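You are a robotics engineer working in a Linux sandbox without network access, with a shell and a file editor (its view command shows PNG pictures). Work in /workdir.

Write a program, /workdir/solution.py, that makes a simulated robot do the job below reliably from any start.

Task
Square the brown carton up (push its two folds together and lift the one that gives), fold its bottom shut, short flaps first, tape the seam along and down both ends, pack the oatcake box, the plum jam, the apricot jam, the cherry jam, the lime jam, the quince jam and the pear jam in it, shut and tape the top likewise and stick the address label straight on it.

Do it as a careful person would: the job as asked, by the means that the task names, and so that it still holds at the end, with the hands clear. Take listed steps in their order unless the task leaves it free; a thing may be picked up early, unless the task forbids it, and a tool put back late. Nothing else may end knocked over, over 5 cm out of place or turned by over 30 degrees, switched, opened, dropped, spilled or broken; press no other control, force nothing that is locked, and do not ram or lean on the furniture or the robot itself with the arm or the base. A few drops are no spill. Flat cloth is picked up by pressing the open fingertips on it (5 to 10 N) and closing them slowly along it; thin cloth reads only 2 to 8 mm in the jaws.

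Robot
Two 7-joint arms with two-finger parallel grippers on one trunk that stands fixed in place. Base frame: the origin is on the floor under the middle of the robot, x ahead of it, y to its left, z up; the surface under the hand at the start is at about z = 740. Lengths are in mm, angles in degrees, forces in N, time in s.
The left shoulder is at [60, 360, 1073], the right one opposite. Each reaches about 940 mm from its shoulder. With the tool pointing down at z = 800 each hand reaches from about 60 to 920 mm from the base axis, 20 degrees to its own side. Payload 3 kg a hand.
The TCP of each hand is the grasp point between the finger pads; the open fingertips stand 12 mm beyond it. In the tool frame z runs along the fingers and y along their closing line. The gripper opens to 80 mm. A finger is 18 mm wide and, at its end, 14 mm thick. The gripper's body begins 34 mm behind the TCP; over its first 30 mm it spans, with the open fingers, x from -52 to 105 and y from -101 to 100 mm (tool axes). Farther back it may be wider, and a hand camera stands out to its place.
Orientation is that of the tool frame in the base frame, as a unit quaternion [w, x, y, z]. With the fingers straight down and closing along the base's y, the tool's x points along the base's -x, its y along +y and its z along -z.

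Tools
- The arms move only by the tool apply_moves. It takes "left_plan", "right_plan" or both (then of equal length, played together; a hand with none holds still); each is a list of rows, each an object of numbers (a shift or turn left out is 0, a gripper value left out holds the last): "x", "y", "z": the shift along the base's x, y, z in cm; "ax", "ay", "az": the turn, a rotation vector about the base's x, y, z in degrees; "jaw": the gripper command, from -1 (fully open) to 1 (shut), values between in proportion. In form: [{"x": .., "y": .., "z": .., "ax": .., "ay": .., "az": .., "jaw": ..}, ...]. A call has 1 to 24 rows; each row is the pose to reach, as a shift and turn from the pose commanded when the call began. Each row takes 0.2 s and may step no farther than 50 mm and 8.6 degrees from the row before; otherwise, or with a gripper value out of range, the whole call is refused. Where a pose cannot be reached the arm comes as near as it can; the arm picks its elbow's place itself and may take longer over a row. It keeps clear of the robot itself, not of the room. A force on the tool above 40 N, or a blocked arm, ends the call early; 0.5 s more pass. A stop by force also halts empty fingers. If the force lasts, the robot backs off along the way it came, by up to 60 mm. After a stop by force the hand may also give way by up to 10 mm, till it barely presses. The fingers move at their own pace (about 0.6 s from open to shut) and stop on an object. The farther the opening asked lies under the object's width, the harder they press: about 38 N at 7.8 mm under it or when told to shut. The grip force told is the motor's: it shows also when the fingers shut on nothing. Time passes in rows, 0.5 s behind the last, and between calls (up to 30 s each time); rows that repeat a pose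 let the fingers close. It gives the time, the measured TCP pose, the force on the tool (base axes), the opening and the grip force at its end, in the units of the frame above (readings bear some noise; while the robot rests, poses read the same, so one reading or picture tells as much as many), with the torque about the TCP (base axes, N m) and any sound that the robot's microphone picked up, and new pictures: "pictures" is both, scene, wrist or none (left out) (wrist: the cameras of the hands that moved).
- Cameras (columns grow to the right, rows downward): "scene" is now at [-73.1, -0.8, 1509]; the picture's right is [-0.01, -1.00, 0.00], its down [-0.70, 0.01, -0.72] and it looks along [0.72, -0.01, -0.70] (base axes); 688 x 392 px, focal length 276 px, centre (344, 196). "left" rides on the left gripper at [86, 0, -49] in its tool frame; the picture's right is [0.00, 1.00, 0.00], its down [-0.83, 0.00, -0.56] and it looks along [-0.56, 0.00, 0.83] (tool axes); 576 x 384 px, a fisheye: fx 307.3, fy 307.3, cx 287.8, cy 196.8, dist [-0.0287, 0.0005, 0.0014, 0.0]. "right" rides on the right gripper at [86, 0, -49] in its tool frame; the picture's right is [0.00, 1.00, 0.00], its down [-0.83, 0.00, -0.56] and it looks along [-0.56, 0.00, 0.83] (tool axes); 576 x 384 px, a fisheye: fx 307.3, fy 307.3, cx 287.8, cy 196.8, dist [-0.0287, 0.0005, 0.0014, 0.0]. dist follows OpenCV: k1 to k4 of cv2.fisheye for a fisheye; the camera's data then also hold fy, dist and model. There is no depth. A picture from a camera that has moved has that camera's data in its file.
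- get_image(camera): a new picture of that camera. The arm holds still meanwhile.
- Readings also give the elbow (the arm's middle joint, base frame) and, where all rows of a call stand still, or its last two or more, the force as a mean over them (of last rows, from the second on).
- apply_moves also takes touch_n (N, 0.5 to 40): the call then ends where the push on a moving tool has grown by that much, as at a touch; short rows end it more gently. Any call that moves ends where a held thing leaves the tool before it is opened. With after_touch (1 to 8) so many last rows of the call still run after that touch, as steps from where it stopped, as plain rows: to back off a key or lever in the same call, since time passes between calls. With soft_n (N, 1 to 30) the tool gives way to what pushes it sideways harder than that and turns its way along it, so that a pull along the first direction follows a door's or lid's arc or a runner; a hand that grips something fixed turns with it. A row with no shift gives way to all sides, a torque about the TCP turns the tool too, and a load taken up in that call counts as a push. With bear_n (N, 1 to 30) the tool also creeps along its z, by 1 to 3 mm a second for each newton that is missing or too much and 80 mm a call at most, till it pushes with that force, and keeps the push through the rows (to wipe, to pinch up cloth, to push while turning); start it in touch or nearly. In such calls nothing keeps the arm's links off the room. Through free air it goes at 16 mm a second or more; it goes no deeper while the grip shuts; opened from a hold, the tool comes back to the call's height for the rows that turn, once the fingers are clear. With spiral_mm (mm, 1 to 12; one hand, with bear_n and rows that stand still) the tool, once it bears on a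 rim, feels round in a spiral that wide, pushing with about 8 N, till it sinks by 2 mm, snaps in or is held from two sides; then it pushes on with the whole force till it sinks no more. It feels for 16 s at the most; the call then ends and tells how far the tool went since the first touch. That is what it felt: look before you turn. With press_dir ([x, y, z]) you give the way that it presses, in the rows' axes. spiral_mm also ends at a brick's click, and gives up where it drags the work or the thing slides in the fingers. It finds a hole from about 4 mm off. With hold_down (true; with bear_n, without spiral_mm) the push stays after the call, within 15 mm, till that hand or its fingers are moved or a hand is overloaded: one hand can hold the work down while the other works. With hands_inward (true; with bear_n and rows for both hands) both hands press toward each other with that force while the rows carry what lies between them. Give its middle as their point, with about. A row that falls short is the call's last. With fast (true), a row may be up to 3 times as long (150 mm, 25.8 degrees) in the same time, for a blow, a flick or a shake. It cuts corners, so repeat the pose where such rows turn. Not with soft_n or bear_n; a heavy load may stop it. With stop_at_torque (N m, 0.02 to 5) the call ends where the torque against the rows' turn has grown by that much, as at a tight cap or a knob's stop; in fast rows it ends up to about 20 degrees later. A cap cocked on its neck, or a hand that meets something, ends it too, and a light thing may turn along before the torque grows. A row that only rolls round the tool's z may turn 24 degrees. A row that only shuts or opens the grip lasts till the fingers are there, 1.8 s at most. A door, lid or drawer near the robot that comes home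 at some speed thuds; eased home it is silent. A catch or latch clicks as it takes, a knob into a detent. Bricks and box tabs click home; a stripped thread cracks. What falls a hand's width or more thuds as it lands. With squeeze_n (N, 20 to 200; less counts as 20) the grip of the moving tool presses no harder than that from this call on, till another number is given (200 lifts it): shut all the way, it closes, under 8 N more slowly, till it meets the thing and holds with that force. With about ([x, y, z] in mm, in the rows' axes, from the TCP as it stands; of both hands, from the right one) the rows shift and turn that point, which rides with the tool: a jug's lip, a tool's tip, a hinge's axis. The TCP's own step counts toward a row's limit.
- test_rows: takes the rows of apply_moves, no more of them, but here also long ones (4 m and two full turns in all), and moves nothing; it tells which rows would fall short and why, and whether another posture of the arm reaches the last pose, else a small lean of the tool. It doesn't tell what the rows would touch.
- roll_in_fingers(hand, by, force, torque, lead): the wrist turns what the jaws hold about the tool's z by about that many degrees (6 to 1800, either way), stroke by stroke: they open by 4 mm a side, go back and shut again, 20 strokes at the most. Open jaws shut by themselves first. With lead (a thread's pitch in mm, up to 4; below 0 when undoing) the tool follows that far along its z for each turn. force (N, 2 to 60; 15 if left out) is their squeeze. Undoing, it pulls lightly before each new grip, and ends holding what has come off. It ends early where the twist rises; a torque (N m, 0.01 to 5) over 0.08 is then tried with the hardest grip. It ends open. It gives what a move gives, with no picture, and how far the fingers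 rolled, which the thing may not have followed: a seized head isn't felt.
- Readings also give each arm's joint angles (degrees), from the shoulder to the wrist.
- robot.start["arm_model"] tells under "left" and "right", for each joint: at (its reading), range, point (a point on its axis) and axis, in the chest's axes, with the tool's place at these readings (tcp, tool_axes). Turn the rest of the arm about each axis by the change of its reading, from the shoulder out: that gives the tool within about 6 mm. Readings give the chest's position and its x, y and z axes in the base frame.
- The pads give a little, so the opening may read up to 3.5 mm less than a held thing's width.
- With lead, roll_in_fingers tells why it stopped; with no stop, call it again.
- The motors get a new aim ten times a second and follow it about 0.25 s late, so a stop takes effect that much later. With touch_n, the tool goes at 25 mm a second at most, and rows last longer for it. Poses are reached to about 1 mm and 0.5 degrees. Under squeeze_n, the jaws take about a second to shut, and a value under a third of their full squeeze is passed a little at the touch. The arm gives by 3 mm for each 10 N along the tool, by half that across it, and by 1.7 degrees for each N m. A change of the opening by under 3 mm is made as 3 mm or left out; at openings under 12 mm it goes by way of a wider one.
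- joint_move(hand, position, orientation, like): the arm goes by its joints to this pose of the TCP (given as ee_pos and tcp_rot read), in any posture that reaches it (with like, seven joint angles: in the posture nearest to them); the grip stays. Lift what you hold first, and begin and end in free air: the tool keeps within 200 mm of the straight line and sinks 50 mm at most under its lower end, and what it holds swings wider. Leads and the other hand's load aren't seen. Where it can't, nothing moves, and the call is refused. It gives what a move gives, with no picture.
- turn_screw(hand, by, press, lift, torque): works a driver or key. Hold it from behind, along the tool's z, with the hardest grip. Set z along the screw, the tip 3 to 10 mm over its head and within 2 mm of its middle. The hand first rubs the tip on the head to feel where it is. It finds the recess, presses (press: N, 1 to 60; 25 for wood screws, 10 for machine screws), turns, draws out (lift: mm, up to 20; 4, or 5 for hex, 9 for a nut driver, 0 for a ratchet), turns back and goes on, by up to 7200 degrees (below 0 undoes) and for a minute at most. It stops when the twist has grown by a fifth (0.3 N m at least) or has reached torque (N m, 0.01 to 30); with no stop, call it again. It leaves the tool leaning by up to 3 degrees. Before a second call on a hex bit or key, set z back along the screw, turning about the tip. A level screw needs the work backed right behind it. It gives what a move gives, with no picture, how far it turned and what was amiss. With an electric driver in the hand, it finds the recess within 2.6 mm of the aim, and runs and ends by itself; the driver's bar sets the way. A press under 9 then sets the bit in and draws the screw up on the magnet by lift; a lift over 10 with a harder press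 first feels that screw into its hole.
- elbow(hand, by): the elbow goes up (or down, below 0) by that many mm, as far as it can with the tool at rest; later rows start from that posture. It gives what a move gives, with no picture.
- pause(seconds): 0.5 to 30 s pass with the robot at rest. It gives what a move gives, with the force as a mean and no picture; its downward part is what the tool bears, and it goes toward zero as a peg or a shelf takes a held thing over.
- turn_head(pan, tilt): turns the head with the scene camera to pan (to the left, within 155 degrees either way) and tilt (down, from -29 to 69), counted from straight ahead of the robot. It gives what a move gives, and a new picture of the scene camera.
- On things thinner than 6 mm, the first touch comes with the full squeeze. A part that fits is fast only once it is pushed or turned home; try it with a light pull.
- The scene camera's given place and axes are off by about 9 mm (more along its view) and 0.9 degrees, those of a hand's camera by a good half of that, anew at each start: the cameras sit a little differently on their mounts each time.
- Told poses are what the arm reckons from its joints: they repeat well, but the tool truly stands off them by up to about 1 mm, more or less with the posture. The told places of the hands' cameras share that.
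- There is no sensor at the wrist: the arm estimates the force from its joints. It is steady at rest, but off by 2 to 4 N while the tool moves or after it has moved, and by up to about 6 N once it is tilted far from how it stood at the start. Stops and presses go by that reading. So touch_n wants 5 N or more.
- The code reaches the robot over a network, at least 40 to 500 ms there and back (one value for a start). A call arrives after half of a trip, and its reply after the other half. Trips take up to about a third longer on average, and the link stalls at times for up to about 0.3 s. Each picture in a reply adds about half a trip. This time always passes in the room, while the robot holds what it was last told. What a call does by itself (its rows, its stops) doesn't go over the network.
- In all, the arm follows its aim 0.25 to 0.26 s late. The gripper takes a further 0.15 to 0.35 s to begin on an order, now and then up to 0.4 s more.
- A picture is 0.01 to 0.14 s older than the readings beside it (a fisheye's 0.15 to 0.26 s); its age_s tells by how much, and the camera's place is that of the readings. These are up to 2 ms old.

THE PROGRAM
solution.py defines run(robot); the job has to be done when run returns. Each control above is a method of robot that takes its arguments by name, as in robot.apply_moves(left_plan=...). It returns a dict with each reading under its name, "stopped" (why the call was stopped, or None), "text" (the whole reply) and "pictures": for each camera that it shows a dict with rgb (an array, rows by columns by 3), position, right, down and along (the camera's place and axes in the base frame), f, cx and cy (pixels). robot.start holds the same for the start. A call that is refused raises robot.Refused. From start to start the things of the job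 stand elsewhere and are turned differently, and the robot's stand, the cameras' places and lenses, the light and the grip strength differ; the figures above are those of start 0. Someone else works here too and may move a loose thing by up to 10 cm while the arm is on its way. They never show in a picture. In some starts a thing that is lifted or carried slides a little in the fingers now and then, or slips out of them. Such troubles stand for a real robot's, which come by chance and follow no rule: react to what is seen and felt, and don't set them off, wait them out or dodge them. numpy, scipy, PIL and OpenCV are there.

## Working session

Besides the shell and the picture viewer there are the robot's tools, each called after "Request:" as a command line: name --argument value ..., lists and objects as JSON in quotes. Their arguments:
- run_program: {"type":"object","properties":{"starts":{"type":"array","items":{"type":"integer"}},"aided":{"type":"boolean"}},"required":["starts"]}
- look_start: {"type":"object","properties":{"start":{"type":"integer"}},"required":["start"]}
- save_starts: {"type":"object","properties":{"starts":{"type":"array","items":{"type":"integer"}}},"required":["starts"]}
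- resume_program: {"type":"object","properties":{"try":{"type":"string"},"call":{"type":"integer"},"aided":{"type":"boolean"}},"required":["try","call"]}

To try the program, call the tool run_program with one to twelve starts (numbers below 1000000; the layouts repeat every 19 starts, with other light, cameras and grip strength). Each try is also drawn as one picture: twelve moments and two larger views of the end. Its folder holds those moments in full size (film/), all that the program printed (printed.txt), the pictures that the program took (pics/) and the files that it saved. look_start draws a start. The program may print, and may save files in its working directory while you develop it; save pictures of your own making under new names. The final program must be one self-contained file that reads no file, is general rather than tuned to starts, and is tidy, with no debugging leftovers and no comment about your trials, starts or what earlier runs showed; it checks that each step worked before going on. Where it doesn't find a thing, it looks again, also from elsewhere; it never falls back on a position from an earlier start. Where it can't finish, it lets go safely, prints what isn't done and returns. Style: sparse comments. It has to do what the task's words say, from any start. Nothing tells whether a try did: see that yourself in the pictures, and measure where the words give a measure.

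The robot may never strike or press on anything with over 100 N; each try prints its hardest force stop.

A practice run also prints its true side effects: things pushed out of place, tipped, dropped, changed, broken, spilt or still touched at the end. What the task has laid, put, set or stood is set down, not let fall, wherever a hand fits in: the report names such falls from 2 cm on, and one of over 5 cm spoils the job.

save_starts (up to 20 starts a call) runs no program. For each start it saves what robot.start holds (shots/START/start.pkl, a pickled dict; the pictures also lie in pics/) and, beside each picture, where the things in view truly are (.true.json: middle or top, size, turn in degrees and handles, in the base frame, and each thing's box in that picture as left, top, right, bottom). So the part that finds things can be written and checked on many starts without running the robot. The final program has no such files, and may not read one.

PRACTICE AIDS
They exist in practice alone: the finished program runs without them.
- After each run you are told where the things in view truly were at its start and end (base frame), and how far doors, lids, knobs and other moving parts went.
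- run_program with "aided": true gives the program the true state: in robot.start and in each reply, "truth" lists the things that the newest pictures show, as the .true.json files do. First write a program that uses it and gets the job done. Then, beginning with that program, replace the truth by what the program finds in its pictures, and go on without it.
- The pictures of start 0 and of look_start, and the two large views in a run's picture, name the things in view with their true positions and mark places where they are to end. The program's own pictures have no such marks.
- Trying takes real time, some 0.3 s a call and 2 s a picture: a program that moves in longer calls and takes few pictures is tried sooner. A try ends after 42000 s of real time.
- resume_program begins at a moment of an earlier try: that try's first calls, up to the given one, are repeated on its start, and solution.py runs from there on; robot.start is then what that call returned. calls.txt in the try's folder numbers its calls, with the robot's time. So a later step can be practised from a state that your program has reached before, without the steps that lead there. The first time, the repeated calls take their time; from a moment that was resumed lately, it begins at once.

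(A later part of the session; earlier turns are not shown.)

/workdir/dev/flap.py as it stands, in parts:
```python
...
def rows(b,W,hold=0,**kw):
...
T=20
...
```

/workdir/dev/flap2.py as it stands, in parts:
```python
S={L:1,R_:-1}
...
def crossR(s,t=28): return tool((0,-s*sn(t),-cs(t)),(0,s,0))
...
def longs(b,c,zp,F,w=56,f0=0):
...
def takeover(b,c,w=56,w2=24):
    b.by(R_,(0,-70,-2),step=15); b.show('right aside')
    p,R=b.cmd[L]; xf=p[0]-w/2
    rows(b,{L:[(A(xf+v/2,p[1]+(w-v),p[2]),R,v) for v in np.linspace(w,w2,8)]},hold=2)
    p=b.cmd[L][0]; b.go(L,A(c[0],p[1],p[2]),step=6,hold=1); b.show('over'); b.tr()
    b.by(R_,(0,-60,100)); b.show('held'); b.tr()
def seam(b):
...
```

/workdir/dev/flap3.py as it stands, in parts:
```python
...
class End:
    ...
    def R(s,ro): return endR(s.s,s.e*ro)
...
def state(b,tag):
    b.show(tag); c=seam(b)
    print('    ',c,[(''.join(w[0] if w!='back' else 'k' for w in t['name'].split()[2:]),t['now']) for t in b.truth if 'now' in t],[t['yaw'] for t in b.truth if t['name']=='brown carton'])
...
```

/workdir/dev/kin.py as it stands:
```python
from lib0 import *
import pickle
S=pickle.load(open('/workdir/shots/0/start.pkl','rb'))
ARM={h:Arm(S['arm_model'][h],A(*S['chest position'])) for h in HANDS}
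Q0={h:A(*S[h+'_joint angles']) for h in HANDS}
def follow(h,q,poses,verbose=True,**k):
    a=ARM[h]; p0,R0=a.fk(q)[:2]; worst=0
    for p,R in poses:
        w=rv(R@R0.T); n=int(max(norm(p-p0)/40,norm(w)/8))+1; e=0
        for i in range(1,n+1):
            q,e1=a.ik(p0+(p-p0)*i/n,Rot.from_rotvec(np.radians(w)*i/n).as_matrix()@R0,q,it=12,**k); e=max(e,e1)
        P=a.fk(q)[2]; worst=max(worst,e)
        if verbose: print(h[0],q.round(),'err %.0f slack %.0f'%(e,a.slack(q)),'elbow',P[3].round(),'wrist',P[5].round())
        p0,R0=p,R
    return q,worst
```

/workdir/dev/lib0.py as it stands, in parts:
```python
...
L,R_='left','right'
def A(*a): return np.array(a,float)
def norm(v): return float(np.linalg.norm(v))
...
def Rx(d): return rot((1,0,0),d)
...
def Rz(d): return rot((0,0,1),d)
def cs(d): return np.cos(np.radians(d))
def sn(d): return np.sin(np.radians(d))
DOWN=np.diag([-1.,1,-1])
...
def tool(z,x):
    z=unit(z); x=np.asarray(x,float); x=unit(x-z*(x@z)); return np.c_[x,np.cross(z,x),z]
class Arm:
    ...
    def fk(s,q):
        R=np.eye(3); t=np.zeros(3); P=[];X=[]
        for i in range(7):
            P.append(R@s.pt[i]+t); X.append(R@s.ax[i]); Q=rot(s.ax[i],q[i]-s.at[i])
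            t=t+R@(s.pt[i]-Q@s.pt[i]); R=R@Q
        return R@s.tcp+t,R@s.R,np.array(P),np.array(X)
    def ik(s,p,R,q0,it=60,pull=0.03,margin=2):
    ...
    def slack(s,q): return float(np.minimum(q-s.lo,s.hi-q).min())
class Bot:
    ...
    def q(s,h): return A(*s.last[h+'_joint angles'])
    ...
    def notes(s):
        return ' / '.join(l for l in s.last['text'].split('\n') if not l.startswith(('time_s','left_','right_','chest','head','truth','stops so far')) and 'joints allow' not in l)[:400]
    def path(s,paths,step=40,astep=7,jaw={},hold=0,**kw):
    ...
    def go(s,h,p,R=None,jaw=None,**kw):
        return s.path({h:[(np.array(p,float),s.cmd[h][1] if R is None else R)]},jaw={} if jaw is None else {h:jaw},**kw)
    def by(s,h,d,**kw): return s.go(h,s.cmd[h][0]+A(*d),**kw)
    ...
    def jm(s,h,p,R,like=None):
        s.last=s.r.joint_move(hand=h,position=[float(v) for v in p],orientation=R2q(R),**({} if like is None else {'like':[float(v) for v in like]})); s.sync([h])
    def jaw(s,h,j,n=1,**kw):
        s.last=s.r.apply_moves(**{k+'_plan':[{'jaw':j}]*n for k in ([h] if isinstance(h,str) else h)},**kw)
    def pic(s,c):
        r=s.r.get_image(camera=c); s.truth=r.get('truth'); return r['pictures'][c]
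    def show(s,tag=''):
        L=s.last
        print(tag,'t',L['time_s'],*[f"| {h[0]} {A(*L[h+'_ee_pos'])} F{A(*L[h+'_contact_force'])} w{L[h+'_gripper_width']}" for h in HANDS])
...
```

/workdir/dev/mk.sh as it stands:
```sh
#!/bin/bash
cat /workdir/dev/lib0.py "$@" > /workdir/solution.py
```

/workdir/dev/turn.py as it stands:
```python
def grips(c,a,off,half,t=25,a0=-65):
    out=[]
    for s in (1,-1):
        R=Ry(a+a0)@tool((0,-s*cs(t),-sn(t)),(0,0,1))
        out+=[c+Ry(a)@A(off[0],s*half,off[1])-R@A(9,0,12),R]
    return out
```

Request:
resume_program --try "037_start0" --call 111 --aided true

```text
start 0: the program crashed; ended at 212 s after 21 calls; force stops 0; side effects: none; picture: runs/042_start0/film.png
truly, at the start (base frame, mm): oatcake box middle [719.0, 250.0, 770.0], turned 57.0 degrees; brown carton inside top [675.0, 70.0, 828.0], turned -90.0 degrees; plum jam middle [765.0, 368.0, 772.0], turned 77.0 degrees; apricot jam middle [563.0, 234.0, 772.0], turned 22.0 degrees; cherry jam middle [625.0, 432.0, 772.0], turned -41.0 degrees; lime jam middle [599.0, -341.0, 772.0], turned 100.0 degrees; quince jam middle [593.0, -466.0, 772.0], turned -20.0 degrees; pear jam middle [690.0, -287.0, 772.0], turned -75.0 degrees; address label middle [845.0, 295.0, 815.0], turned -90.0 degrees; brown carton back bottom flap middle [626.0, -100.0, 752.0], turned to 0.0 degrees (shut 90.0, open 0.0); brown carton back wall middle [720.0, -100.0, 752.0], turned to 178.0 degrees (shut 90.0, open 0.0); brown carton back top flap middle [814.0, -100.0, 752.0], turned to 0.0 degrees (shut 90.0, open 0.0); blue tape gun middle [834.0, -371.0, 769.0], turned 10.0 degrees; brown carton left bottom flap middle [630.0, 105.0, 749.0], turned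 to 0.0 degrees (shut 90.0, open 0.0); brown carton left wall middle [720.0, 105.0, 749.0], turned to 2.0 degrees (shut 90.0, open 0.0); brown carton front bottom flap middle [626.0, 70.0, 742.0], turned to 0.0 degrees (shut 90.0, open 0.0)
truly, at the end (base frame, mm): brown carton middle [558.0, -22.0, 876.0], turned -92.0 degrees; oatcake box middle [730.0, 480.0, 770.0], turned 90.0 degrees; brown carton inside top [644.0, -24.0, 921.0], turned -92.0 degrees; plum jam middle [765.0, 368.0, 772.0], turned 77.0 degrees; apricot jam middle [570.0, 350.0, 772.0], turned -69.0 degrees; cherry jam middle [625.0, 432.0, 772.0], turned -41.0 degrees; lime jam middle [599.0, -341.0, 772.0], turned 100.0 degrees; quince jam middle [593.0, -466.0, 772.0], turned -20.0 degrees; pear jam middle [660.0, -519.0, 772.0], turned 15.0 degrees; address label middle [845.0, 295.0, 815.0], turned -90.0 degrees; brown carton right bottom flap middle [642.0, -103.0, 927.0], turned to 84.7 degrees (shut 90.0, open 0.0); brown carton left bottom flap middle [647.0, 54.0, 927.0], turned to 84.7 degrees (shut 90.0, open 0.0); brown carton right wall middle [641.0, -146.0, 876.0], turned to 89.9 degrees (shut 90.0, open 0.0); brown carton left wall middle [648.0, 97.0, 876.0], turned to 89.9 degrees (shut 90.0, open 0.0); brown carton back bottom flap middle [711.0, -26.0, 965.0], turned to 27.7 degrees (shut 90.0, open 0.0); brown carton front bottom flap middle [578.0, -22.0, 965.0], turned to 27.8 degrees (shut 90.0, open 0.0)
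truly, parts that move: brown carton back bottom flap turns from 90 (shut) to 0 (open) degrees: 0 at the start, 0 to 55.6 on the way, 27.7 at the end; brown carton back wall turns from 90 (shut) to 0 (open) degrees: 178 at the start, 178 to 178 on the way, 178 at the end; brown carton back top flap turns from 90 (shut) to 0 (open) degrees: 0 at the start, 0 to 0 on the way, 0 at the end; brown carton left bottom flap turns from 90 (shut) to 0 (open) degrees: 0 at the start, 0 to 101.8 on the way, 84.7 at the end; brown carton left wall turns from 90 (shut) to 0 (open) degrees: 2 at the start, 2 to 90.3 on the way, 89.9 at the end; brown carton front bottom flap turns from 90 (shut) to 0 (open) degrees: 0 at the start, 0 to 57.4 on the way, 27.8 at the end; brown carton right bottom flap turns from 90 (shut) to 0 (open) degrees: -0.1 at the start, -0.1 to 101.1 on the way, 84.7 at the end; brown carton right wall turns from 90 (shut) to 0 (open) degrees: 90 at the start, 89.5 to 90.3 on the way, 89.9 at the end
[566.7  93.  942.4] F[ 0.1 -0.7 10.9] w79.4 | r [ 721.8 -110.3  943.7] F[ 1.2  1.6 10.3] w79.4
     [645.  -9.] [('rbf', 101.1), ('lbf', 101.8), ('lw', 89.9), ('rw', 89.9), ('kbf', 0.1), ('fbf', 0.0)] [-90.0]
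[80, 80, 80, 80, 80, 79, 79, 75, 75, 71, 71, 66, 66, 61, 61, 56, 56, 51, 51, 46, 46, 41, 41, 34, 34, 30, 30, 27, 27, 24, 24]
pinch t 203.7 | l [602.9  94.1 948.3] F[-5.2  3.4 24.3] w22.1 | r [ 687.5 -111.4  950. ] F[ 9.2  1.6 21.7] w24.0
     [646.  -8.] [('rbf', 92.4), ('lbf', 93.2), ('lw', 89.5), ('rw', 89.5), ('kbf', 55.6), ('fbf', 57.4)] [-90.0]
back t 206.4 | l [596.2  93.8 959.2] F[ 5.6  1.2 17.6] w49.6 | r [ 693.2 -111.5  960.3] F[-2.2 -0.5 19.5] w49.0
     [646. -10.] [('rbf', 91.5), ('lbf', 93.0), ('rw', 90.3), ('lw', 90.3), ('kbf', 28.6), ('fbf', 29.3)] [-91.0]
out t 210.0 | l [ 595.1  184.3 1041.1] F[ 1.9  1.1 -3. ] w51.5 | r [ 693.1 -201.9 1040.3] F[-0.3  1.1 -2.8] w50.9
     [644. -24.] [('rbf', 84.7), ('rw', 89.9), ('lbf', 84.7), ('kbf', 27.7), ('lw', 89.9), ('fbf', 27.8)] [-92.0]
  note: left hand out of reach, approached as far as the arm can: row 5 (row 5: joint 7 at its end (1 is at the shoulder); short by 3.0 mm and 7.0 degrees)
  off left [-37.3   5.6 -42.1] 111.0 [-10.8  11.8  11.  120.4  73.1  78.3 118.7]
  off right [ 35.5  15.3 -40.9] 104.2 [-12.7  21.9  11.8 105.5  69.3  76.8 -19.4]
Traceback (most recent call last):
  File "solution.py", line 287, in run
    c=seam(b); longs(b,c,927,(45,70,90),f0=10); takeover(b,c)
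               ~~~~~^^^^^^^^^^^^^^^^^^^^^^^^^^
  File "solution.py", line 230, in longs
    b.path({h:[(A(c[0],c[1]+s*200,zp+170),P[h][k][1]),(P[h][k][0]+A(s*8,s*20,60),P[h][k][1]),(P[h][k][0]+A(s*8,0,0),P[h][k][1])] for h,s in S.items()},jaw={h:jw(w) for h in S})
    ~~~~~~^^^^^^^^^^^^^^^^^^^^^^^^^^^^^^^^^^^^^^^^^^^^^^^^^^^^^^^^^^^^^^^^^^^^^^^^^^^^^^^^^^^^^^^^^^^^^^^^^^^^^^^^^^^^^^^^^^^^^^^^^^^^^^^^^^^^^^^^^^^^^^^^^^^^^^^^^^^^^^^^^^^^^^
  File "solution.py", line 88, in path
    s.last=s.r.apply_moves(**args,**k2)
           ~~~~~~~~~~~~~~~^^^^^^^^^^^^^
Refused: row 1 steps farther than a row can; nothing moved
```

```bash
cd /workdir; tail -12 runs/042_start0/calls.txt; cat >> dev/flap2.py <<'E'
YAW={L:-53,R_:57}
def split(h,R):
    a=np.cross(A(0,0,-1),R[:,2]); t=a/max(norm(a),1e-9)*np.degrees(np.arctan2(norm(a),-R[2,2]))
    x=(Rot.from_rotvec(np.radians(-t)).as_matrix()@R)[:,0]; y=np.degrees(np.arctan2(-x[1],-x[0]))
    return np.r_[t[:2],(y-YAW[h]+180)%360-180+YAW[h]]
def join(v): return Rot.from_rotvec(np.radians([v[0],v[1],0])).as_matrix()@Rz(v[2])@DOWN
def fly(b,T,**kw):
    V={h:(split(h,b.cmd[h][1]),split(h,T[h][1])) for h in T}
    n=max(1,max(int(np.ceil(max(1.15*norm(V[h][1]-V[h][0])/7,norm(T[h][0]-b.cmd[h][0])/40))) for h in T))
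    return b.path({h:[(b.cmd[h][0]+(T[h][0]-b.cmd[h][0])*k/n,join(V[h][0]+(V[h][1]-V[h][0])*k/n)) for k in range(1,n+1)] for h in T},astep=8.3,step=48,**kw)
E
python3 - <<'E'
s=open('/workdir/dev/flap2.py').read()
s=s.replace("    b.path({h:[(A(c[0],c[1]+s*200,zp+170),P[h][k][1]),(P[h][k][0]","    fly(b,{h:(A(c[0],c[1]+s*200,zp+170),P[h][k][1]) for h,s in S.items()})\n    b.path({h:[(P[h][k][0]")
open('/workdir/dev/flap2.py','w').write(s)
E
cat > dev/e1.py <<'E'
def run(robot):
    b=Bot(robot)
    b.path({h:[(b.cmd[h][0]+A(0,0,22),b.cmd[h][1])] for h,s in S.items()},step=6); state(b,'up')
    b.path({h:[(b.cmd[h][0]+A(0,s*45,5),b.cmd[h][1]),(b.cmd[h][0]+A(0,s*90,90),b.cmd[h][1])] for h,s in S.items()},step=15); state(b,'out')
    c=seam(b); longs(b,c,927,(45,70,90),f0=10); takeover(b,c)
E
dev/mk.sh dev/turn.py dev/flap.py dev/flap2.py dev/flap3.py dev/e1.py
```

```text
120 186.8 s apply_moves
121 190.9 s apply_moves
122 191.1 s get_image
123 199.5 s apply_moves
124 203.7 s apply_moves
125 203.8 s get_image
126 206.4 s apply_moves
127 206.6 s get_image
128 210.0 s apply_moves
129 210.2 s get_image
130 210.4 s get_image
131 212.2 s apply_moves
```

Request:
resume_program --try "042_start0" --call 127 --aided true

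```text
start 0: the program ran to its end; ended at 241 s after 20 calls; force stops 0; side effects: parcel back bottom is still touched; parcel front bottom is still touched; picture: runs/043_start0/film.png
truly, at the start (base frame, mm): oatcake box middle [719.0, 250.0, 770.0], turned 57.0 degrees; brown carton inside top [675.0, 70.0, 828.0], turned -90.0 degrees; plum jam middle [765.0, 368.0, 772.0], turned 77.0 degrees; apricot jam middle [563.0, 234.0, 772.0], turned 22.0 degrees; cherry jam middle [625.0, 432.0, 772.0], turned -41.0 degrees; lime jam middle [599.0, -341.0, 772.0], turned 100.0 degrees; quince jam middle [593.0, -466.0, 772.0], turned -20.0 degrees; pear jam middle [690.0, -287.0, 772.0], turned -75.0 degrees; address label middle [845.0, 295.0, 815.0], turned -90.0 degrees; brown carton back bottom flap middle [626.0, -100.0, 752.0], turned to 0.0 degrees (shut 90.0, open 0.0); brown carton back wall middle [720.0, -100.0, 752.0], turned to 178.0 degrees (shut 90.0, open 0.0); brown carton back top flap middle [814.0, -100.0, 752.0], turned to 0.0 degrees (shut 90.0, open 0.0); blue tape gun middle [834.0, -371.0, 769.0], turned 10.0 degrees; brown carton left bottom flap middle [630.0, 105.0, 749.0], turned to 0.0 degrees (shut 90.0, open 0.0); brown carton left wall middle [720.0, 105.0, 749.0], turned to 2.0 degrees (shut 90.0, open 0.0); brown carton front bottom flap middle [626.0, 70.0, 742.0], turned to 0.0 degrees (shut 90.0, open 0.0)
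truly, at the end (base frame, mm): brown carton middle [556.0, -40.0, 876.0], turned -83.0 degrees; oatcake box middle [730.0, 480.0, 770.0], turned 90.0 degrees; brown carton inside top [642.0, -30.0, 921.0], turned -83.0 degrees; plum jam middle [765.0, 368.0, 772.0], turned 77.0 degrees; apricot jam middle [570.0, 350.0, 772.0], turned -69.0 degrees; cherry jam middle [625.0, 432.0, 772.0], turned -41.0 degrees; lime jam middle [599.0, -341.0, 772.0], turned 100.0 degrees; quince jam middle [593.0, -466.0, 772.0], turned -20.0 degrees; pear jam middle [660.0, -519.0, 772.0], turned 15.0 degrees; address label middle [845.0, 295.0, 815.0], turned -90.0 degrees; brown carton left bottom flap middle [634.0, 52.0, 923.0], turned to 89.7 degrees (shut 90.0, open 0.0); brown carton back bottom flap middle [684.0, -19.0, 929.0], turned to 87.6 degrees (shut 90.0, open 0.0); brown carton front bottom flap middle [598.0, -35.0, 928.0], turned to 88.3 degrees (shut 90.0, open 0.0); brown carton left wall middle [628.0, 94.0, 876.0], turned to 92.1 degrees (shut 90.0, open 0.0); brown carton back wall middle [727.0, -14.0, 876.0], turned to 87.9 degrees (shut 90.0, open 0.0); brown carton right bottom flap middle [649.0, -105.0, 923.0], turned to 89.7 degrees (shut 90.0, open 0.0)
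truly, parts that move: brown carton back bottom flap turns from 90 (shut) to 0 (open) degrees: 0 at the start, 0 to 88.6 on the way, 87.6 at the end; brown carton back wall turns from 90 (shut) to 0 (open) degrees: 178 at the start, 87.9 to 178 on the way, 87.9 at the end; brown carton back top flap turns from 90 (shut) to 0 (open) degrees: 0 at the start, 0 to 0 on the way, 0 at the end; brown carton left bottom flap turns from 90 (shut) to 0 (open) degrees: 0 at the start, 0 to 101.8 on the way, 89.7 at the end; brown carton left wall turns from 90 (shut) to 0 (open) degrees: 2 at the start, 2 to 92.1 on the way, 92.1 at the end; brown carton front bottom flap turns from 90 (shut) to 0 (open) degrees: 0 at the start, 0 to 90 on the way, 88.3 at the end; brown carton right bottom flap turns from 90 (shut) to 0 (open) degrees: -0.1 at the start, -0.1 to 101.1 on the way, 89.7 at the end; brown carton right wall turns from 90 (shut) to 0 (open) degrees: 90 at the start, 89.5 to 92.1 on the way, 92.1 at the end
  off left [-1.6  0.2 -8.5] 1.8 [-21.   30.1  32.7 113.4  65.2  72.4  91.8]
  off right [ -0.1  -0.3 -10. ] 0.2 [ -5.7  28.2  16.7 110.9  93.4  58.1  -4.9]
up t 208.2 | l [594.6  93.9 972.6] F[ 3.9  0.4 -2.8] w51.5 | r [ 693.1 -111.7  972.4] F[ 0.7 -0.2 -1.2] w50.9
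     [645.  -9.] [('rbf', 84.8), ('lbf', 84.7), ('kbf', 27.8), ('fbf', 27.9), ('rw', 89.9), ('lw', 89.9)] [-90.0]
out t 212.1 | l [ 594.8  184.5 1063.1] F[ 2.  -0.4 -3. ] w51.5 | r [ 693.2 -202.  1062.1] F[-0.2 -0.2 -1.7] w50.9
     [645.  -9.] [('rbf', 84.8), ('lbf', 84.7), ('rw', 89.9), ('lw', 89.9), ('kbf', 27.8), ('fbf', 27.9)] [-90.0]
45 t 226.4 | l [732.   -4.7 988.3] F[4.5 0.5 1.2] w56.0 | r [558.6 -12.7 987.4] F[-3.1 -1.   1.5] w55.7
   T: C [559, -8, 876] y-90 t90 fbf=43.6 kbf=43.9 kw=90.1 lbf=86.8 lw=89.9 rbf=86.8
70 t 228.8 | l [717.4  -4.7 967.6] F[4.8 1.7 3.7] w56.0 | r [573.6 -12.7 966.2] F[-2.  -0.2  4.9] w55.7
   T: C [559, -8, 876] y-90 t90 fbf=67.6 kbf=66.9 kw=90.1 lbf=88.4 rbf=88.4 rw=89.9
90 t 231.1 | l [706.1  -4.6 946.1] F[5.7 0.6 3.1] w56.0 | r [584.5 -12.9 944.7] F[-2.9  1.6  4.4] w55.7
   T: C [559, -8, 876] y-90 t90 fbf=89.1 kbf=87.8 kw=90.1 lbf=89.7 rbf=89.7 rw=89.9
right aside t 233.0 | l [703.7  -6.5 946.2] F[ 0.  -1.2  1.8] w56.6 | r [585.9 -81.9 943.8] F[0.5 5.6 4.4] w56.0
over t 238.8 | l [645.7  27.4 945.2] F[4.4 1.2 3. ] w23.0 | r [585.4 -83.  943.8] F[-2.8  1.3  3.8] w55.7
   T: C [556, -39, 876] y-83 t90 fbf=90.0 kbf=88.6 kw=87.9 lbf=89.7 lw=92.1 rbf=89.7
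held t 240.4 | l [645.   27.  946.3] F[2.3 1.7 5.7] w23.0 | r [ 585.  -143.8 1041.3] F[ 0.3  0.4 -1.5] w56.0
   T: C [556, -40, 876] y-83 t90 fbf=88.3 kbf=87.6 kw=87.9 lbf=89.7 lw=92.1 rbf=89.7
```

```bash
cd /workdir; tail -22 runs/043_start0/calls.txt | tr '\n' ';'; echo; ls v; for d in runs/00[2-6]*; do echo $d $(ls $d/pics | grep png | tr '\n' ' '); done; cat dev/sheet.py
```

```text
126 206.4 s apply_moves;127 206.6 s get_image;128 208.2 s apply_moves;129 208.3 s get_image;130 212.1 s apply_moves;131 212.2 s get_image;132 212.5 s get_image;133 217.4 s apply_moves;134 221.3 s apply_moves;135 223.7 s apply_moves;136 226.4 s apply_moves;137 226.6 s get_image;138 228.8 s apply_moves;139 229.1 s get_image;140 231.1 s apply_moves;141 231.2 s get_image;142 233.0 s apply_moves;143 236.3 s apply_moves;144 238.8 s apply_moves;145 239.0 s get_image;146 240.4 s apply_moves;147 240.6 s get_image;
a.png
runs/002_start0 000_left.png 000_right.png 000_scene.png 002_right.png 003_right.png 005_right.png 006_left.png 007_scene.png
runs/003_start0 000_left.png 000_right.png 000_scene.png 002_right.png 003_right.png 005_right.png 009_right.png 014_right.png 019_left.png
runs/004_start0 000_left.png 000_right.png 000_scene.png 003_right.png 006_right.png 007_scene.png 009_scene.png 011_left.png 015_left.png 019_left.png 026_scene.png
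runs/005_start0 000_left.png 000_right.png 000_scene.png 037_scene.png
runs/006_start0 000_left.png 000_right.png 000_scene.png 003_left.png 006_left.png
import sys
from PIL import Image,ImageDraw
# sheet.py cols scale files...
cols=int(sys.argv[1]); sc=float(sys.argv[2]); ims=[]
for f in sys.argv[3:]:
    f,*c=f.split('@'); f=sorted(__import__('glob').glob(f))[-1]; a=Image.open(f).convert('RGB')
    if c: a=a.crop(tuple(map(int,c[0].split(','))))
    a=a.resize((int(a.width*sc),int(a.height*sc)),Image.LANCZOS); ImageDraw.Draw(a).text((3,3),f.split('/')[-1],fill=(255,255,0)); ims.append(a)
w=max(a.width for a in ims);h=max(a.height for a in ims)
W=Image.new('RGB',(w*min(cols,len(ims)),h*((len(ims)+cols-1)//cols)))
for i,a in enumerate(ims): W.paste(a,((i%cols)*w,(i//cols)*h))
W.save('/workdir/v/a.png')
```

```bash
cd /workdir; python3 dev/sheet.py 3 0.9 runs/002_start0/pics/002_right.png runs/002_start0/pics/003_right.png runs/003_start0/pics/002_right.png runs/003_start0/pics/003_right.png runs/003_start0/pics/005_right.png runs/003_start0/pics/009_right.png runs/003_start0/pics/014_right.png runs/004_start0/pics/003_right.png runs/004_start0/pics/006_right.png
```

```text
(no output)
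```

View /workdir/v/a.png

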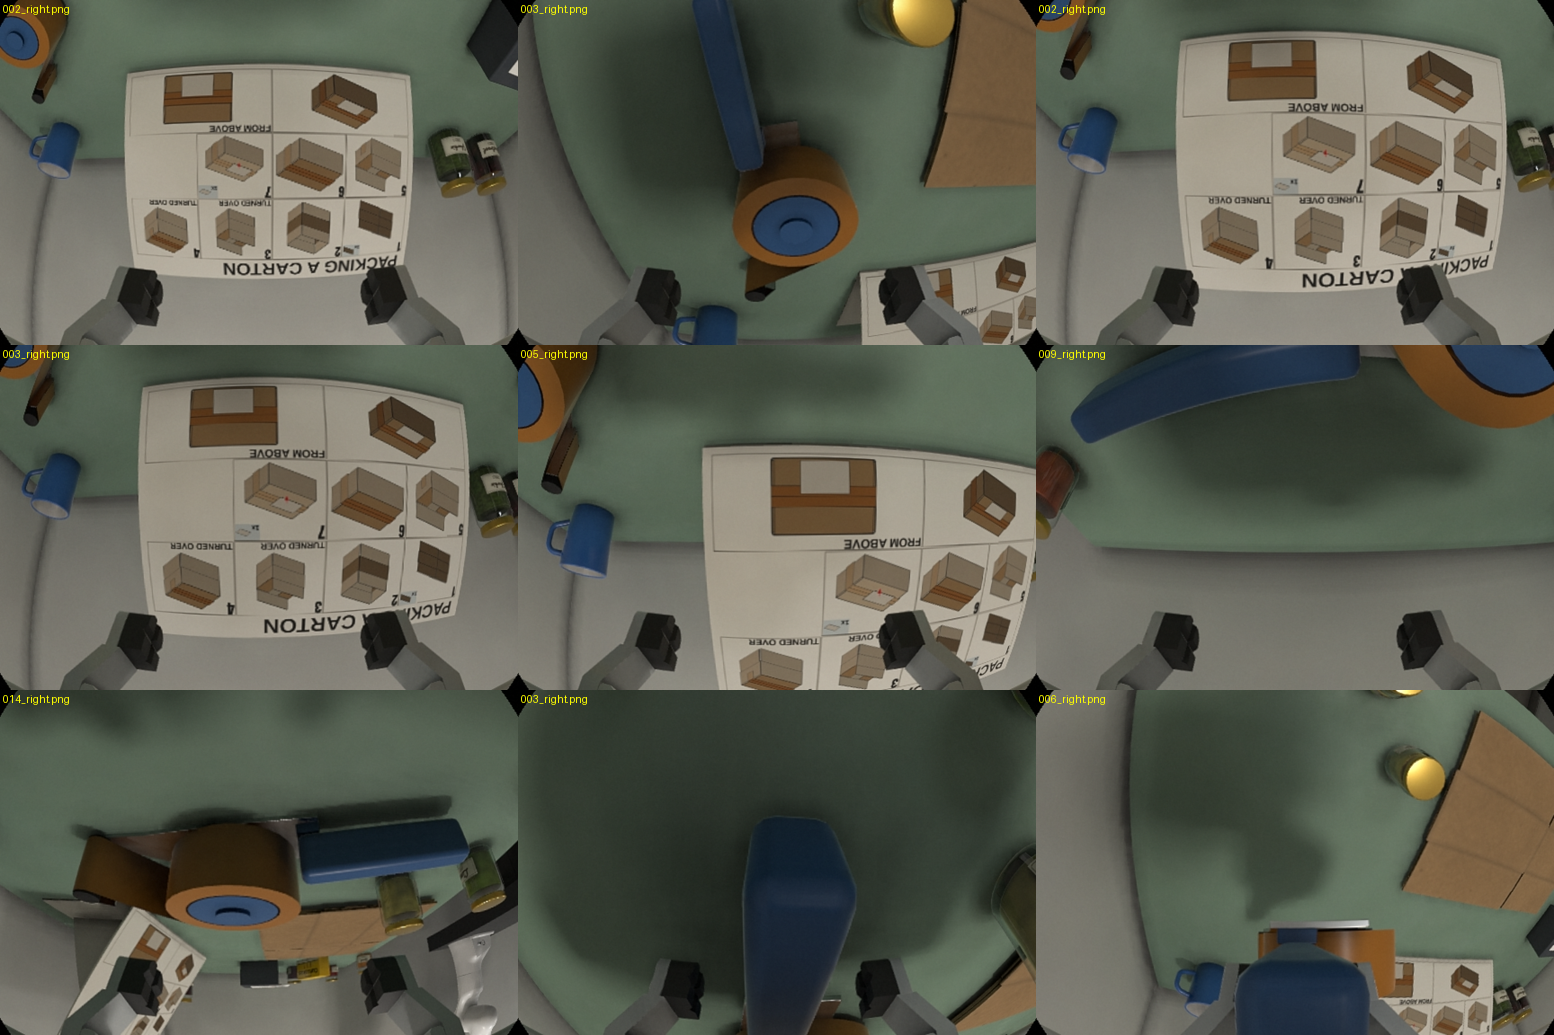

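```bash
cd /workdir; cat > dev/tape.py <<'E'
def hold(b,c,zp,y=60):
    R=crossR(1)
    def at(al,r):
        x=87-r*sn(al)+2*cs(al); z=zp+r*cs(al)+2*sn(al)
        return A(c[0],c[1]+y,z)-R@A(9,0,12),R,2*x
    W=[at(al,67) for al in range(45,91,5)]
    b.go(L,W[0][0]+A(0,0,40),R,jaw=-1); b.go(L,W[0][0]+A(0,0,8))
    p,R,w=W[-1]; rows(b,{L:W+[(p-A(0,0,2),R,w),(p-A(0,0,4),R,w)]},hold=2)
GUN0=tool((1,0,0),(0,0,1)); ROLLER=A(-183,-31,0)
def gun(p,rho): R=Rx(rho)@GUN0; return A(*p)-R@ROLLER,R
def fetch(b,hp,yaw):
    R=Rz(yaw)@DOWN; p=A(*hp)+50*A(cs(yaw),sn(yaw),0)
    fly(b,{R_:(p+A(-30,0,170),R)},jaw={R_:-.4}); b.go(R_,p+A(0,0,50)); b.go(R_,p,step=15)
    b.jaw(R_,1,n=2,squeeze_n=200); b.show('grip')
    b.by(R_,(0,0,40),step=10); b.by(R_,(-60,0,160)); b.show('lifted')
E
cat > dev/e1.py <<'E'
def run(robot):
    b=Bot(robot); c=seam(b); print(c)
    b.path({h:[(b.cmd[h][0]+A(s*8,0,22),b.cmd[h][1]),(b.cmd[h][0]+A(s*28,0,50),b.cmd[h][1]),(b.cmd[h][0]+A(s*30,s*20,80),b.cmd[h][1])] for h,s in S.items()},step=10)
    b.by(R_,(0,-150,60)); state(b,'free'); c=seam(b)
    hold(b,c,927); state(b,'held')
    fetch(b,(745,-404,769),10)
    b.go(R_,A(680,-380,1080))
    fly(b,{R_:(A(640,-360,1100),Rz(180)@DOWN)}); b.show('yawed'); print(b.q(R_))
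    fly(b,{R_:gun((c[0],c[1]-190,900),30)}); b.show('ready'); print(b.q(R_))
    b.pic('right'); state(b,'ready'); print([t for t in b.truth if 'gun' in t['name']])
E
dev/mk.sh dev/turn.py dev/flap.py dev/flap2.py dev/flap3.py dev/tape.py dev/e1.py
cat > /tmp/r.py <<'E'
import sys; sys.path.insert(0,'/workdir/dev')
from kin import *
exec(open('/workdir/dev/flap2.py').read()); exec(open('/workdir/dev/tape.py').read())
c=(646,-8)
P=[(A(794,-395,769),Rz(10)@DOWN),(A(680,-380,1080),Rz(10)@DOWN),(A(660,-370,1090),Rz(100)@DOWN),(A(640,-360,1100),Rz(180)@DOWN),gun((c[0],c[1]-190,900),30),gun((c[0],c[1]-136,874),30),gun((c[0],c[1]-124,941),20),gun((c[0],c[1],941),0),gun((c[0],c[1]+124,941),0),gun((c[0],c[1]+136,929),-60),gun((c[0],c[1]+136,874),-60),gun((c[0],c[1]+136,874),-90)]
follow(R_,Q0[R_],P)
E
python3 /tmp/r.py
```

```text
r [ -4.  57.   1.  76.  -2.  47. -12.] err 0 slack 42 elbow [ 369. -378. 1177.] wrist [ 706. -392.  976.]
r [ -4.  12.   2. 101.  -1.  66. -11.] err 0 slack 73 elbow [ 207. -367. 1365.] wrist [ 592. -378. 1287.]
r [  -9.    8.    9.  105.   -1.   67. -100.] err 0 slack 69 elbow [ 187. -368. 1374.] wrist [ 572. -370. 1297.]
r [ -13.    5.   14.  109.   -1.   67. -179.] err 0 slack 30 elbow [ 167. -365. 1382.] wrist [ 552. -361. 1307.]
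r [ 162.   -2. -155.  143.   10.  -31. -157.] err 147 slack 2 elbow [ 155. -354. 1386.] wrist [ 438. -315. 1117.]
r [ 162.   -3. -152.  146.    7.  -31. -150.] err 164 slack 2 elbow [ 155. -350. 1386.] wrist [ 421. -296. 1102.]
r [100.  77. -92. 143.  -1. -31. -82.] err 150 slack 2 elbow [  87.  -43. 1148.] wrist [ 422. -243. 1102.]
r [105.  84. -95. 130.  -7. -25. -91.] err 53 slack 8 elbow [  57.  -36. 1115.] wrist [ 439. -127. 1122.]
r [107.  83. -93. 114.  -5.  -7. -92.] err 0 slack 16 elbow [  48.  -36. 1113.] wrist [ 439.   -3. 1121.]
r [  93.   80.  -78.   71.  -32.   25. -131.] err 0 slack 19 elbow [ 123.  -42. 1112.] wrist [ 439.  188. 1077.]
r [  92.   84.  -76.   69.  -33.   27. -125.] err 0 slack 15 elbow [ 127.  -41. 1087.] wrist [ 439.  191. 1029.]
r [  77.   91.  -63.   40.  -40.   43. -154.] err 0 slack 8 elbow [ 202.  -69. 1031.] wrist [439. 232. 944.]
```

```bash
cd /workdir; cat > /tmp/r.py <<'E'
import sys; sys.path.insert(0,'/workdir/dev')
from kin import *
rng=np.random.default_rng(0)
def pose(p,rho,phi,flip):
    # gun axes: u down, v=-y, w=-x
    u,v,w=A(0,0,-1),A(0,-1,0),A(-1,0,0); G=Rx(rho)
    z=-w*cs(phi)+u*sn(phi); R=G@tool(z,u if flip else -u)
    return A(*p)-G@(183*u-31*v),R
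a=ARM[R_]
for phi,flip in ((0,0),(15,0),(0,1),(28,1)):
  for top in (929,847):
    c=(646,-8)
    P=[pose(p,r,phi,flip) for p,r in (((c[0],c[1]-170,top-55),25),((c[0],c[1]-136,top-55),25),((c[0],c[1]-124,top+12),20),((c[0],c[1],top+12),0),((c[0],c[1]+124,top+12),-20),((c[0],c[1]+136,top),-60),((c[0],c[1]+136,top-55),-60),((c[0],c[1]+136,top-55),-85))]
    res=[]
    for k in range(14):
        q,e=a.ik(*P[0],rng.uniform(a.lo,a.hi)*.7+A(0,0,0,30,0,20,0),it=60)
        if e>1: continue
        q0=q.copy(); sl=a.slack(q); worst=0; ey=0; ez=2000
        for p in P[1:]:
            q,e=follow(R_,q,[p],verbose=False); worst=max(worst,e); sl=min(sl,a.slack(q)); E=a.fk(q)[2][3]; ey=min(ey,E[1]); ez=min(ez,E[2])
        res.append((worst>1,-sl,round(worst),q0.round(),q.round(),round(ey),round(ez)))
    res.sort(key=lambda r:r[:2]); print(phi,flip,top)
    for r in res[:3]: print('   slack %.0f'%-r[1],*r[2:])
E
timeout 550 python3 /tmp/r.py
```

```text
0 0 929
0 0 847
   slack 3 13 [  74.   32.  -59.  141. -161.   61.   44.] [  70.   91.  -43.   35.  -64.   50. -141.] -219 1009
   slack 3 13 [  72.   31.  -58.  141. -161.   61.   43.] [  70.   90.  -41.   35.  -65.   51. -141.] -231 1009
   slack 2 13 [  70.   29.  -56.  141. -162.   62.   41.] [  69.   90.  -39.   35.  -68.   51. -141.] -246 1010
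15 0 929
15 0 847
0 1 929
0 1 847
   slack 2 272 [  69.   28.  -55.  141. -162.   62. -140.] [  82.   97.  -72.   35. -162.  -31. -156.] -248 1009
   slack 2 272 [  82.   42.  -66.  140. -159.   57. -127.] [  82.   97.  -72.   35. -162.  -31. -156.] -149 1009
   slack 2 272 [  98.   88.  -75.  135. -156.   39.  -84.] [  82.   97.  -72.   35. -162.  -31. -156.] -63 1009
28 1 929
   slack 2 63 [-83. -43.  91. 136. 144.  36. -82.] [-106.  -97.   98.   22.   -3.   77.   15.] -140 1023
   slack 2 244 [ -79.   30.   84.  129. -162.   18. -200.] [ -90.  -97.   96.   52. -162.  -31. -166.] -476 1026
   slack 2 303 [-84. -36.  91. 135. 145.  32. -89.] [ -89.  -97.   87.   51.  162.  -31. -174.] -173 1038
28 1 847
   slack 2 117 [ -81.   78.   80.  135. -157.   39.  111.] [  53.   97.   70.   16. -162.   92.   22.] -652 1007
   slack 2 363 [  95.  -96.  -99.  137. -156.   46.   93.] [ 162.  -97.  -96.  113. -162.   98.   18.] -655 1026
   slack 2 324 [  66.   21.  -58.  133.  162.   32. -122.] [  95.   97.  -84.   59.  162.  -31. -155.] -163 1026
```

```bash
cd /workdir; cat > dev/swivel.py <<'E'
from kin import *
def allq(a,p,R,n=24,seed=0):
    rng=np.random.default_rng(seed); out=[]
    for k in range(n):
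        q,e=a.ik(p,R,rng.uniform(a.lo,a.hi)*.7+A(0,0,0,30,0,20,0),it=40,pull=.1)
        if e<1: out.append(q)
    return out
def best(a,p,R,q,n=8):
    for _ in range(n): q,e=a.ik(p,R,q,it=10,pull=.15)
    return q,e
E
cat > /tmp/r.py <<'E'
import sys; sys.path.insert(0,'/workdir/dev')
from swivel import *
def pose(p,rho,phi,flip,yaw,c):
    u,v,w=A(0,0,-1),A(0,-1,0),A(-1,0,0); G=Rz(yaw)@Rx(rho)
    z=-w*cs(phi)+u*sn(phi); R=G@tool(z,u if flip else -u)
    return A(c[0],c[1],0)+Rz(yaw)@A(*p)-G@(183*u-31*v),R
a=ARM[R_]
for phi,flip,yaw,c in ((0,0,0,(646,-8)),(0,0,0,(720,20)),(0,0,30,(680,0)),(0,0,60,(680,-40)),(0,0,90,(680,-40)),(28,1,0,(720,20)),(28,1,30,(680,0)),(28,1,60,(680,-40))):
    top=929; print(phi,flip,yaw,c)
    for p,r in (((0,-150,top-55),8),((0,0,top+12),0),((0,136,top-55),-60)):
        Q=[q for q in allq(a,*pose(p,r,phi,flip,yaw,c),n=16) if q[1]>0]
        Q.sort(key=lambda q:-a.slack(q))
        print('    ',*[f"{q.round()} s{a.slack(q):.0f} e{a.fk(q)[2][3][1:].round()}" for q in Q[:2]])
E
timeout 550 python3 /tmp/r.py
```

```text
0 0 0 (646, -8)
     [ 100.   21.  -82.  137. -156.   46.   12.] s8 e[-224. 1364.] [  87.    7.  -69.  139. -156.   51.   -0.] s8 e[-296. 1383.]
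     [  98.   16.  -67.  121. -128.   42.  -26.] s36 e[-232. 1368.] [  94.   13.  -61.  122. -129.   43.  -28.] s35 e[-244. 1371.]
     [  55.   56.    2.   66. -111.   63. -113.] s43 e[-107. 1181.] [  49.   57.   12.   67. -118.   66. -114.] s42 e[-117. 1180.]
0 0 0 (720, 20)
     [  83.   35.  -69.  120. -154.   37.   20.] s10 e[-165. 1314.] [  65.   21.  -49.  122. -154.   44.    5.] s10 e[-239. 1349.]
     [  83.   33.  -60.  103. -123.   29.  -22.] s41 e[-166. 1317.] [  77.   28.  -51.  104. -125.   33.  -26.] s39 e[-186. 1328.]
    
0 0 30 (680, 0)
     [-38.  38.  55. 106. 150.  34.   2.] s14 e[-447. 1294.] [-32.  33.  49. 107. 150.  36.   8.] s14 e[-425. 1307.]
    
     [  94.   44.  -45.  100. -138.   37.  -64.] s26 e[ -96. 1260.] [  92.   43.  -43.  100. -138.   38.  -65.] s26 e[ -99. 1264.]
0 0 60 (680, -40)
     [-20.  50.  40.  80.  90.  43.  55.] s49 e[-409. 1228.] [ 17.  43. -14.  82. 119.  66.  61.] s45 e[-301. 1248.]
     [-39.  32.  66. 110. 112.  34.  30.] s52 e[-423. 1325.] [-39.  31.  66. 110. 112.  34.  30.] s52 e[-423. 1325.]
     [-15.  18.  60. 141. 162.  57. -66.] s2 e[-326. 1360.] [-15.  18.  60. 141. 162.  57. -66.] s2 e[-325. 1360.]
0 0 90 (680, -40)
    
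     [ 23.  29. -16.  95. 102.  86.  57.] s62 e[-292. 1311.] [-28.  39.  52.  95.  73.  60.  58.] s60 e[-416. 1286.]
     [ 17.   1.   4. 154. 108.  82. -37.] s20 e[-329. 1387.] [ 47.   2. -27. 154. 109.  82. -36.] s20 e[-325. 1387.]
28 1 0 (720, 20)
     [ -59.   56.   85.  120. -132.   46.  101.] s18 e[-547. 1244.] [ -59.   55.   85.  120. -132.   45.  101.] s18 e[-544. 1248.]
     [ 92.  47. -71. 108.  32.   2.  18.] s35 e[-108. 1268.] [ -25.   35.   68.  102. -107.   49.   96.] s23 e[-378. 1314.]
    
28 1 30 (680, 0)
     [  33.   24.  -20.  102.  110.   23. -105.] s54 e[-274. 1329.] [  27.   24.  -13.  102.  109.   21. -106.] s54 e[-287. 1330.]
     [ -38.   36.   69.  106. -111.   14.   80.] s39 e[-427. 1311.] [ 70.  21. -39. 103. 111.   4. -99.] s37 e[-218. 1347.]
     [  47.   37.   16.   95. -109.   61.   65.] s54 e[-160. 1279.] [ 71.  37. -14.  94. -98.  49.  68.] s51 e[-128. 1279.]
28 1 60 (680, -40)
     [ 13.  41.  -6.  74.  79.  52. -93.] s58 e[-309. 1255.] [ 16.  42. -12.  74.  82.  54. -93.] s57 e[-300. 1254.]
     [  51.   15.  -32.  107.   90.   39. -104.] s67 e[-272. 1360.] [  61.   17.  -44.  107.   93.   42. -104.] s67 e[-256. 1357.]
     [  14.    8.   40.  137. -152.   44.   96.] s12 e[-283. 1377.] [  50.    6.    4.  137. -152.   42.  100.] s12 e[-268. 1378.]
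```

```bash
cd /workdir; cat > dev/e1.py <<'E'
def run(robot):
    b=Bot(robot); c=seam(b); print(c)
    b.path({h:[(b.cmd[h][0]+A(s*8,0,22),b.cmd[h][1]),(b.cmd[h][0]+A(s*28,0,50),b.cmd[h][1]),(b.cmd[h][0]+A(s*30,s*20,80),b.cmd[h][1])] for h,s in S.items()},step=10)
    b.by(R_,(0,-150,60)); state(b,'free'); c=seam(b)
    hold(b,c,927,70); state(b,'held')
    fetch(b,(745,-404,769),10)
    b.go(R_,A(640,-300,1150)); print(b.q(R_))
    b.jm(R_,*gun((c[0],c[1]-160,1000),5),like=(90,16,-67,125,-145,42,0)); b.show('ready'); print(b.q(R_),b.notes())
    b.go(R_,*gun((c[0],c[1]-160,874),8)); b.show('low'); print(b.q(R_))
    b.pic('right'); state(b,'ready'); print([t for t in b.truth if 'gun' in t['name']])
E
dev/mk.sh dev/turn.py dev/flap.py dev/flap2.py dev/flap3.py dev/tape.py dev/e1.py
```

```text
(no output)
```

Request:
resume_program --try "043_start0" --call 141 --aided true

```text
start 0: the program ran to its end; ended at 265 s after 20 calls; force stops 0; side effects: parcel back bottom is still touched; parcel front bottom is still touched; parcel gun is still touched; picture: runs/044_start0/film.png
truly, at the start (base frame, mm): oatcake box middle [719.0, 250.0, 770.0], turned 57.0 degrees; brown carton inside top [675.0, 70.0, 828.0], turned -90.0 degrees; plum jam middle [765.0, 368.0, 772.0], turned 77.0 degrees; apricot jam middle [563.0, 234.0, 772.0], turned 22.0 degrees; cherry jam middle [625.0, 432.0, 772.0], turned -41.0 degrees; lime jam middle [599.0, -341.0, 772.0], turned 100.0 degrees; quince jam middle [593.0, -466.0, 772.0], turned -20.0 degrees; pear jam middle [690.0, -287.0, 772.0], turned -75.0 degrees; address label middle [845.0, 295.0, 815.0], turned -90.0 degrees; brown carton back bottom flap middle [626.0, -100.0, 752.0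], turned to 0.0 degrees (shut 90.0, open 0.0); brown carton back wall middle [720.0, -100.0, 752.0], turned to 178.0 degrees (shut 90.0, open 0.0); brown carton back top flap middle [814.0, -100.0, 752.0], turned to 0.0 degrees (shut 90.0, open 0.0); blue tape gun middle [834.0, -371.0, 769.0], turned 10.0 degrees; brown carton left bottom flap middle [630.0, 105.0, 749.0], turned to 0.0 degrees (shut 90.0, open 0.0); brown carton left wall middle [720.0, 105.0, 749.0], turned to 2.0 degrees (shut 90.0, open 0.0); brown carton front bottom flap middle [626.0, 70.0, 742.0], turned to 0.0 degrees (shut 90.0, open 0.0)
truly, at the end (base frame, mm): brown carton middle [560.0, -8.0, 876.0], turned -90.0 degrees; oatcake box middle [730.0, 480.0, 770.0], turned 90.0 degrees; brown carton inside top [646.0, -8.0, 921.0], turned -90.0 degrees; plum jam middle [765.0, 368.0, 772.0], turned 77.0 degrees; apricot jam middle [570.0, 350.0, 772.0], turned -69.0 degrees; cherry jam middle [625.0, 432.0, 772.0], turned -41.0 degrees; lime jam middle [599.0, -341.0, 772.0], turned 100.0 degrees; quince jam middle [593.0, -466.0, 772.0], turned -20.0 degrees; pear jam middle [660.0, -519.0, 772.0], turned 15.0 degrees; address label middle [845.0, 295.0, 815.0], turned -90.0 degrees; brown carton left bottom flap middle [647.0, 70.0, 923.0], turned to 90.0 degrees (shut 90.0, open 0.0); blue tape gun middle [644.0, -236.0, 1005.0], turned 90.0 degrees; brown carton front bottom flap middle [603.0, -8.0, 927.0], turned to 90.3 degrees (shut 90.0, open 0.0); brown carton back bottom flap middle [690.0, -8.0, 927.0], turned to 90.3 degrees (shut 90.0, open 0.0); brown carton left wall middle [647.0, 113.0, 876.0], turned to 89.9 degrees (shut 90.0, open 0.0); brown carton back wall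 middle [733.0, -9.0, 876.0], turned to 90.1 degrees (shut 90.0, open 0.0)
truly, parts that move: brown carton back bottom flap turns from 90 (shut) to 0 (open) degrees: 0 at the start, 0 to 90.3 on the way, 90.3 at the end; brown carton back wall turns from 90 (shut) to 0 (open) degrees: 178 at the start, 89.7 to 178 on the way, 90.1 at the end; brown carton back top flap turns from 90 (shut) to 0 (open) degrees: 0 at the start, 0 to 0 on the way, 0 at the end; brown carton left bottom flap turns from 90 (shut) to 0 (open) degrees: 0 at the start, 0 to 93 on the way, 90 at the end; brown carton left wall turns from 90 (shut) to 0 (open) degrees: 2 at the start, 2 to 90.3 on the way, 89.9 at the end; brown carton front bottom flap turns from 90 (shut) to 0 (open) degrees: 0 at the start, 0 to 90.3 on the way, 90.3 at the end; brown carton right bottom flap turns from 90 (shut) to 0 (open) degrees: 91.5 at the start, 84.8 to 91.5 on the way, 90 at the end; brown carton right wall turns from 90 (shut) to 0 (open) degrees: 90.3 at the start, 89.9 to 90.3 on the way, 89.9 at the end
[646.  -8.]
free t 236.4 | l [ 735.1   15.3 1023.7] F[ 2.   1.7 -1.1] w56.3 | r [ 555.6 -183.5 1084.1] F[ 0.5 -0.1 -0.8] w56.0
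     [646.  -8.] [('kbf', 45.3), ('lbf', 86.9), ('kw', 90.1), ('fbf', 45.3), ('rbf', 86.9), ('lw', 89.9)] [-90.0]
held t 242.8 | l [646.1  59.8 943.3] F[ 1.7  2.2 12.6] w39.7 | r [ 555.4 -183.1 1084. ] F[ 0.8 -0.4 -1.1] w56.0
     [646.  -8.] [('lbf', 89.9), ('fbf', 90.2), ('kbf', 90.2), ('lw', 89.9), ('kw', 90.1), ('rbf', 89.9)] [-90.0]
grip t 251.4 | l [646.3  59.7 943.2] F[ 1.3  2.4 12.7] w39.7 | r [ 795.  -395.3  767.6] F[-0.5 -0.1  0. ] w22.1
lifted t 255.3 | l [646.4  59.7 943.2] F[ 2.1  2.2 11.9] w39.7 | r [ 735.5 -395.6  967.8] F[-0.9 -0.8 -4.3] w22.1
[  4.8   4.    1.1 102.1   0.1  74.   -4. ]
ready t 263.1 | l [646.5  59.7 943.2] F[ 1.5  0.3 12.5] w39.7 | r [ 645.5 -214.2 1179.4] F[-0.7 -2.  -4.4] w22.1
[  60.6  -13.9  -42.6  133.9 -150.4   40.6  -28.1] 
low t 264.7 | l [646.5  59.7 943.2] F[ 1.6 -0.1 12.1] w39.7 | r [ 646.  -225.4 1050.9] F[-1.4 -2.1 -3.9] w22.1
[  60.3    2.8  -43.5  139.6 -159.2   53.1   -2.9]
ready t 264.7 | l [646.5  59.7 943.2] F[ 1.6 -0.1 12.1] w39.7 | r [ 646.  -225.4 1050.9] F[-1.4 -2.1 -3.9] w22.1
     [646.  -8.] [('lbf', 90.0), ('fbf', 90.3), ('kbf', 90.3), ('lw', 89.9), ('kw', 90.1)] [-90.0]
[{'name': 'blue tape gun', 'centre': [644.0, -236.0, 1005.0], 'size': [307.0, 125.0, 58.0], 'yaw': 90.0, 'tilt': 90, 'foot_top_z': [845.0, 1166.0], 'handles': [[644.0, -231.0, 1100.0]]}]
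```

```bash
cd /workdir; tail -4 runs/044_start0/calls.txt; ls runs/044_start0/pics | grep png | tr '\n' ' '; python3 dev/sheet.py 3 1 'runs/044_start0/pics/*_right.png' 'runs/044_start0/pics/*_scene.png' 'runs/044_start0/film/11*'
```

```text
158 263.1 s joint_move
159 264.7 s apply_moves
160 264.9 s get_image
161 265.2 s get_image
184_scene.png 185_scene.png 188_scene.png 189_scene.png 193_scene.png 204_right.png 205_scene.png 
```

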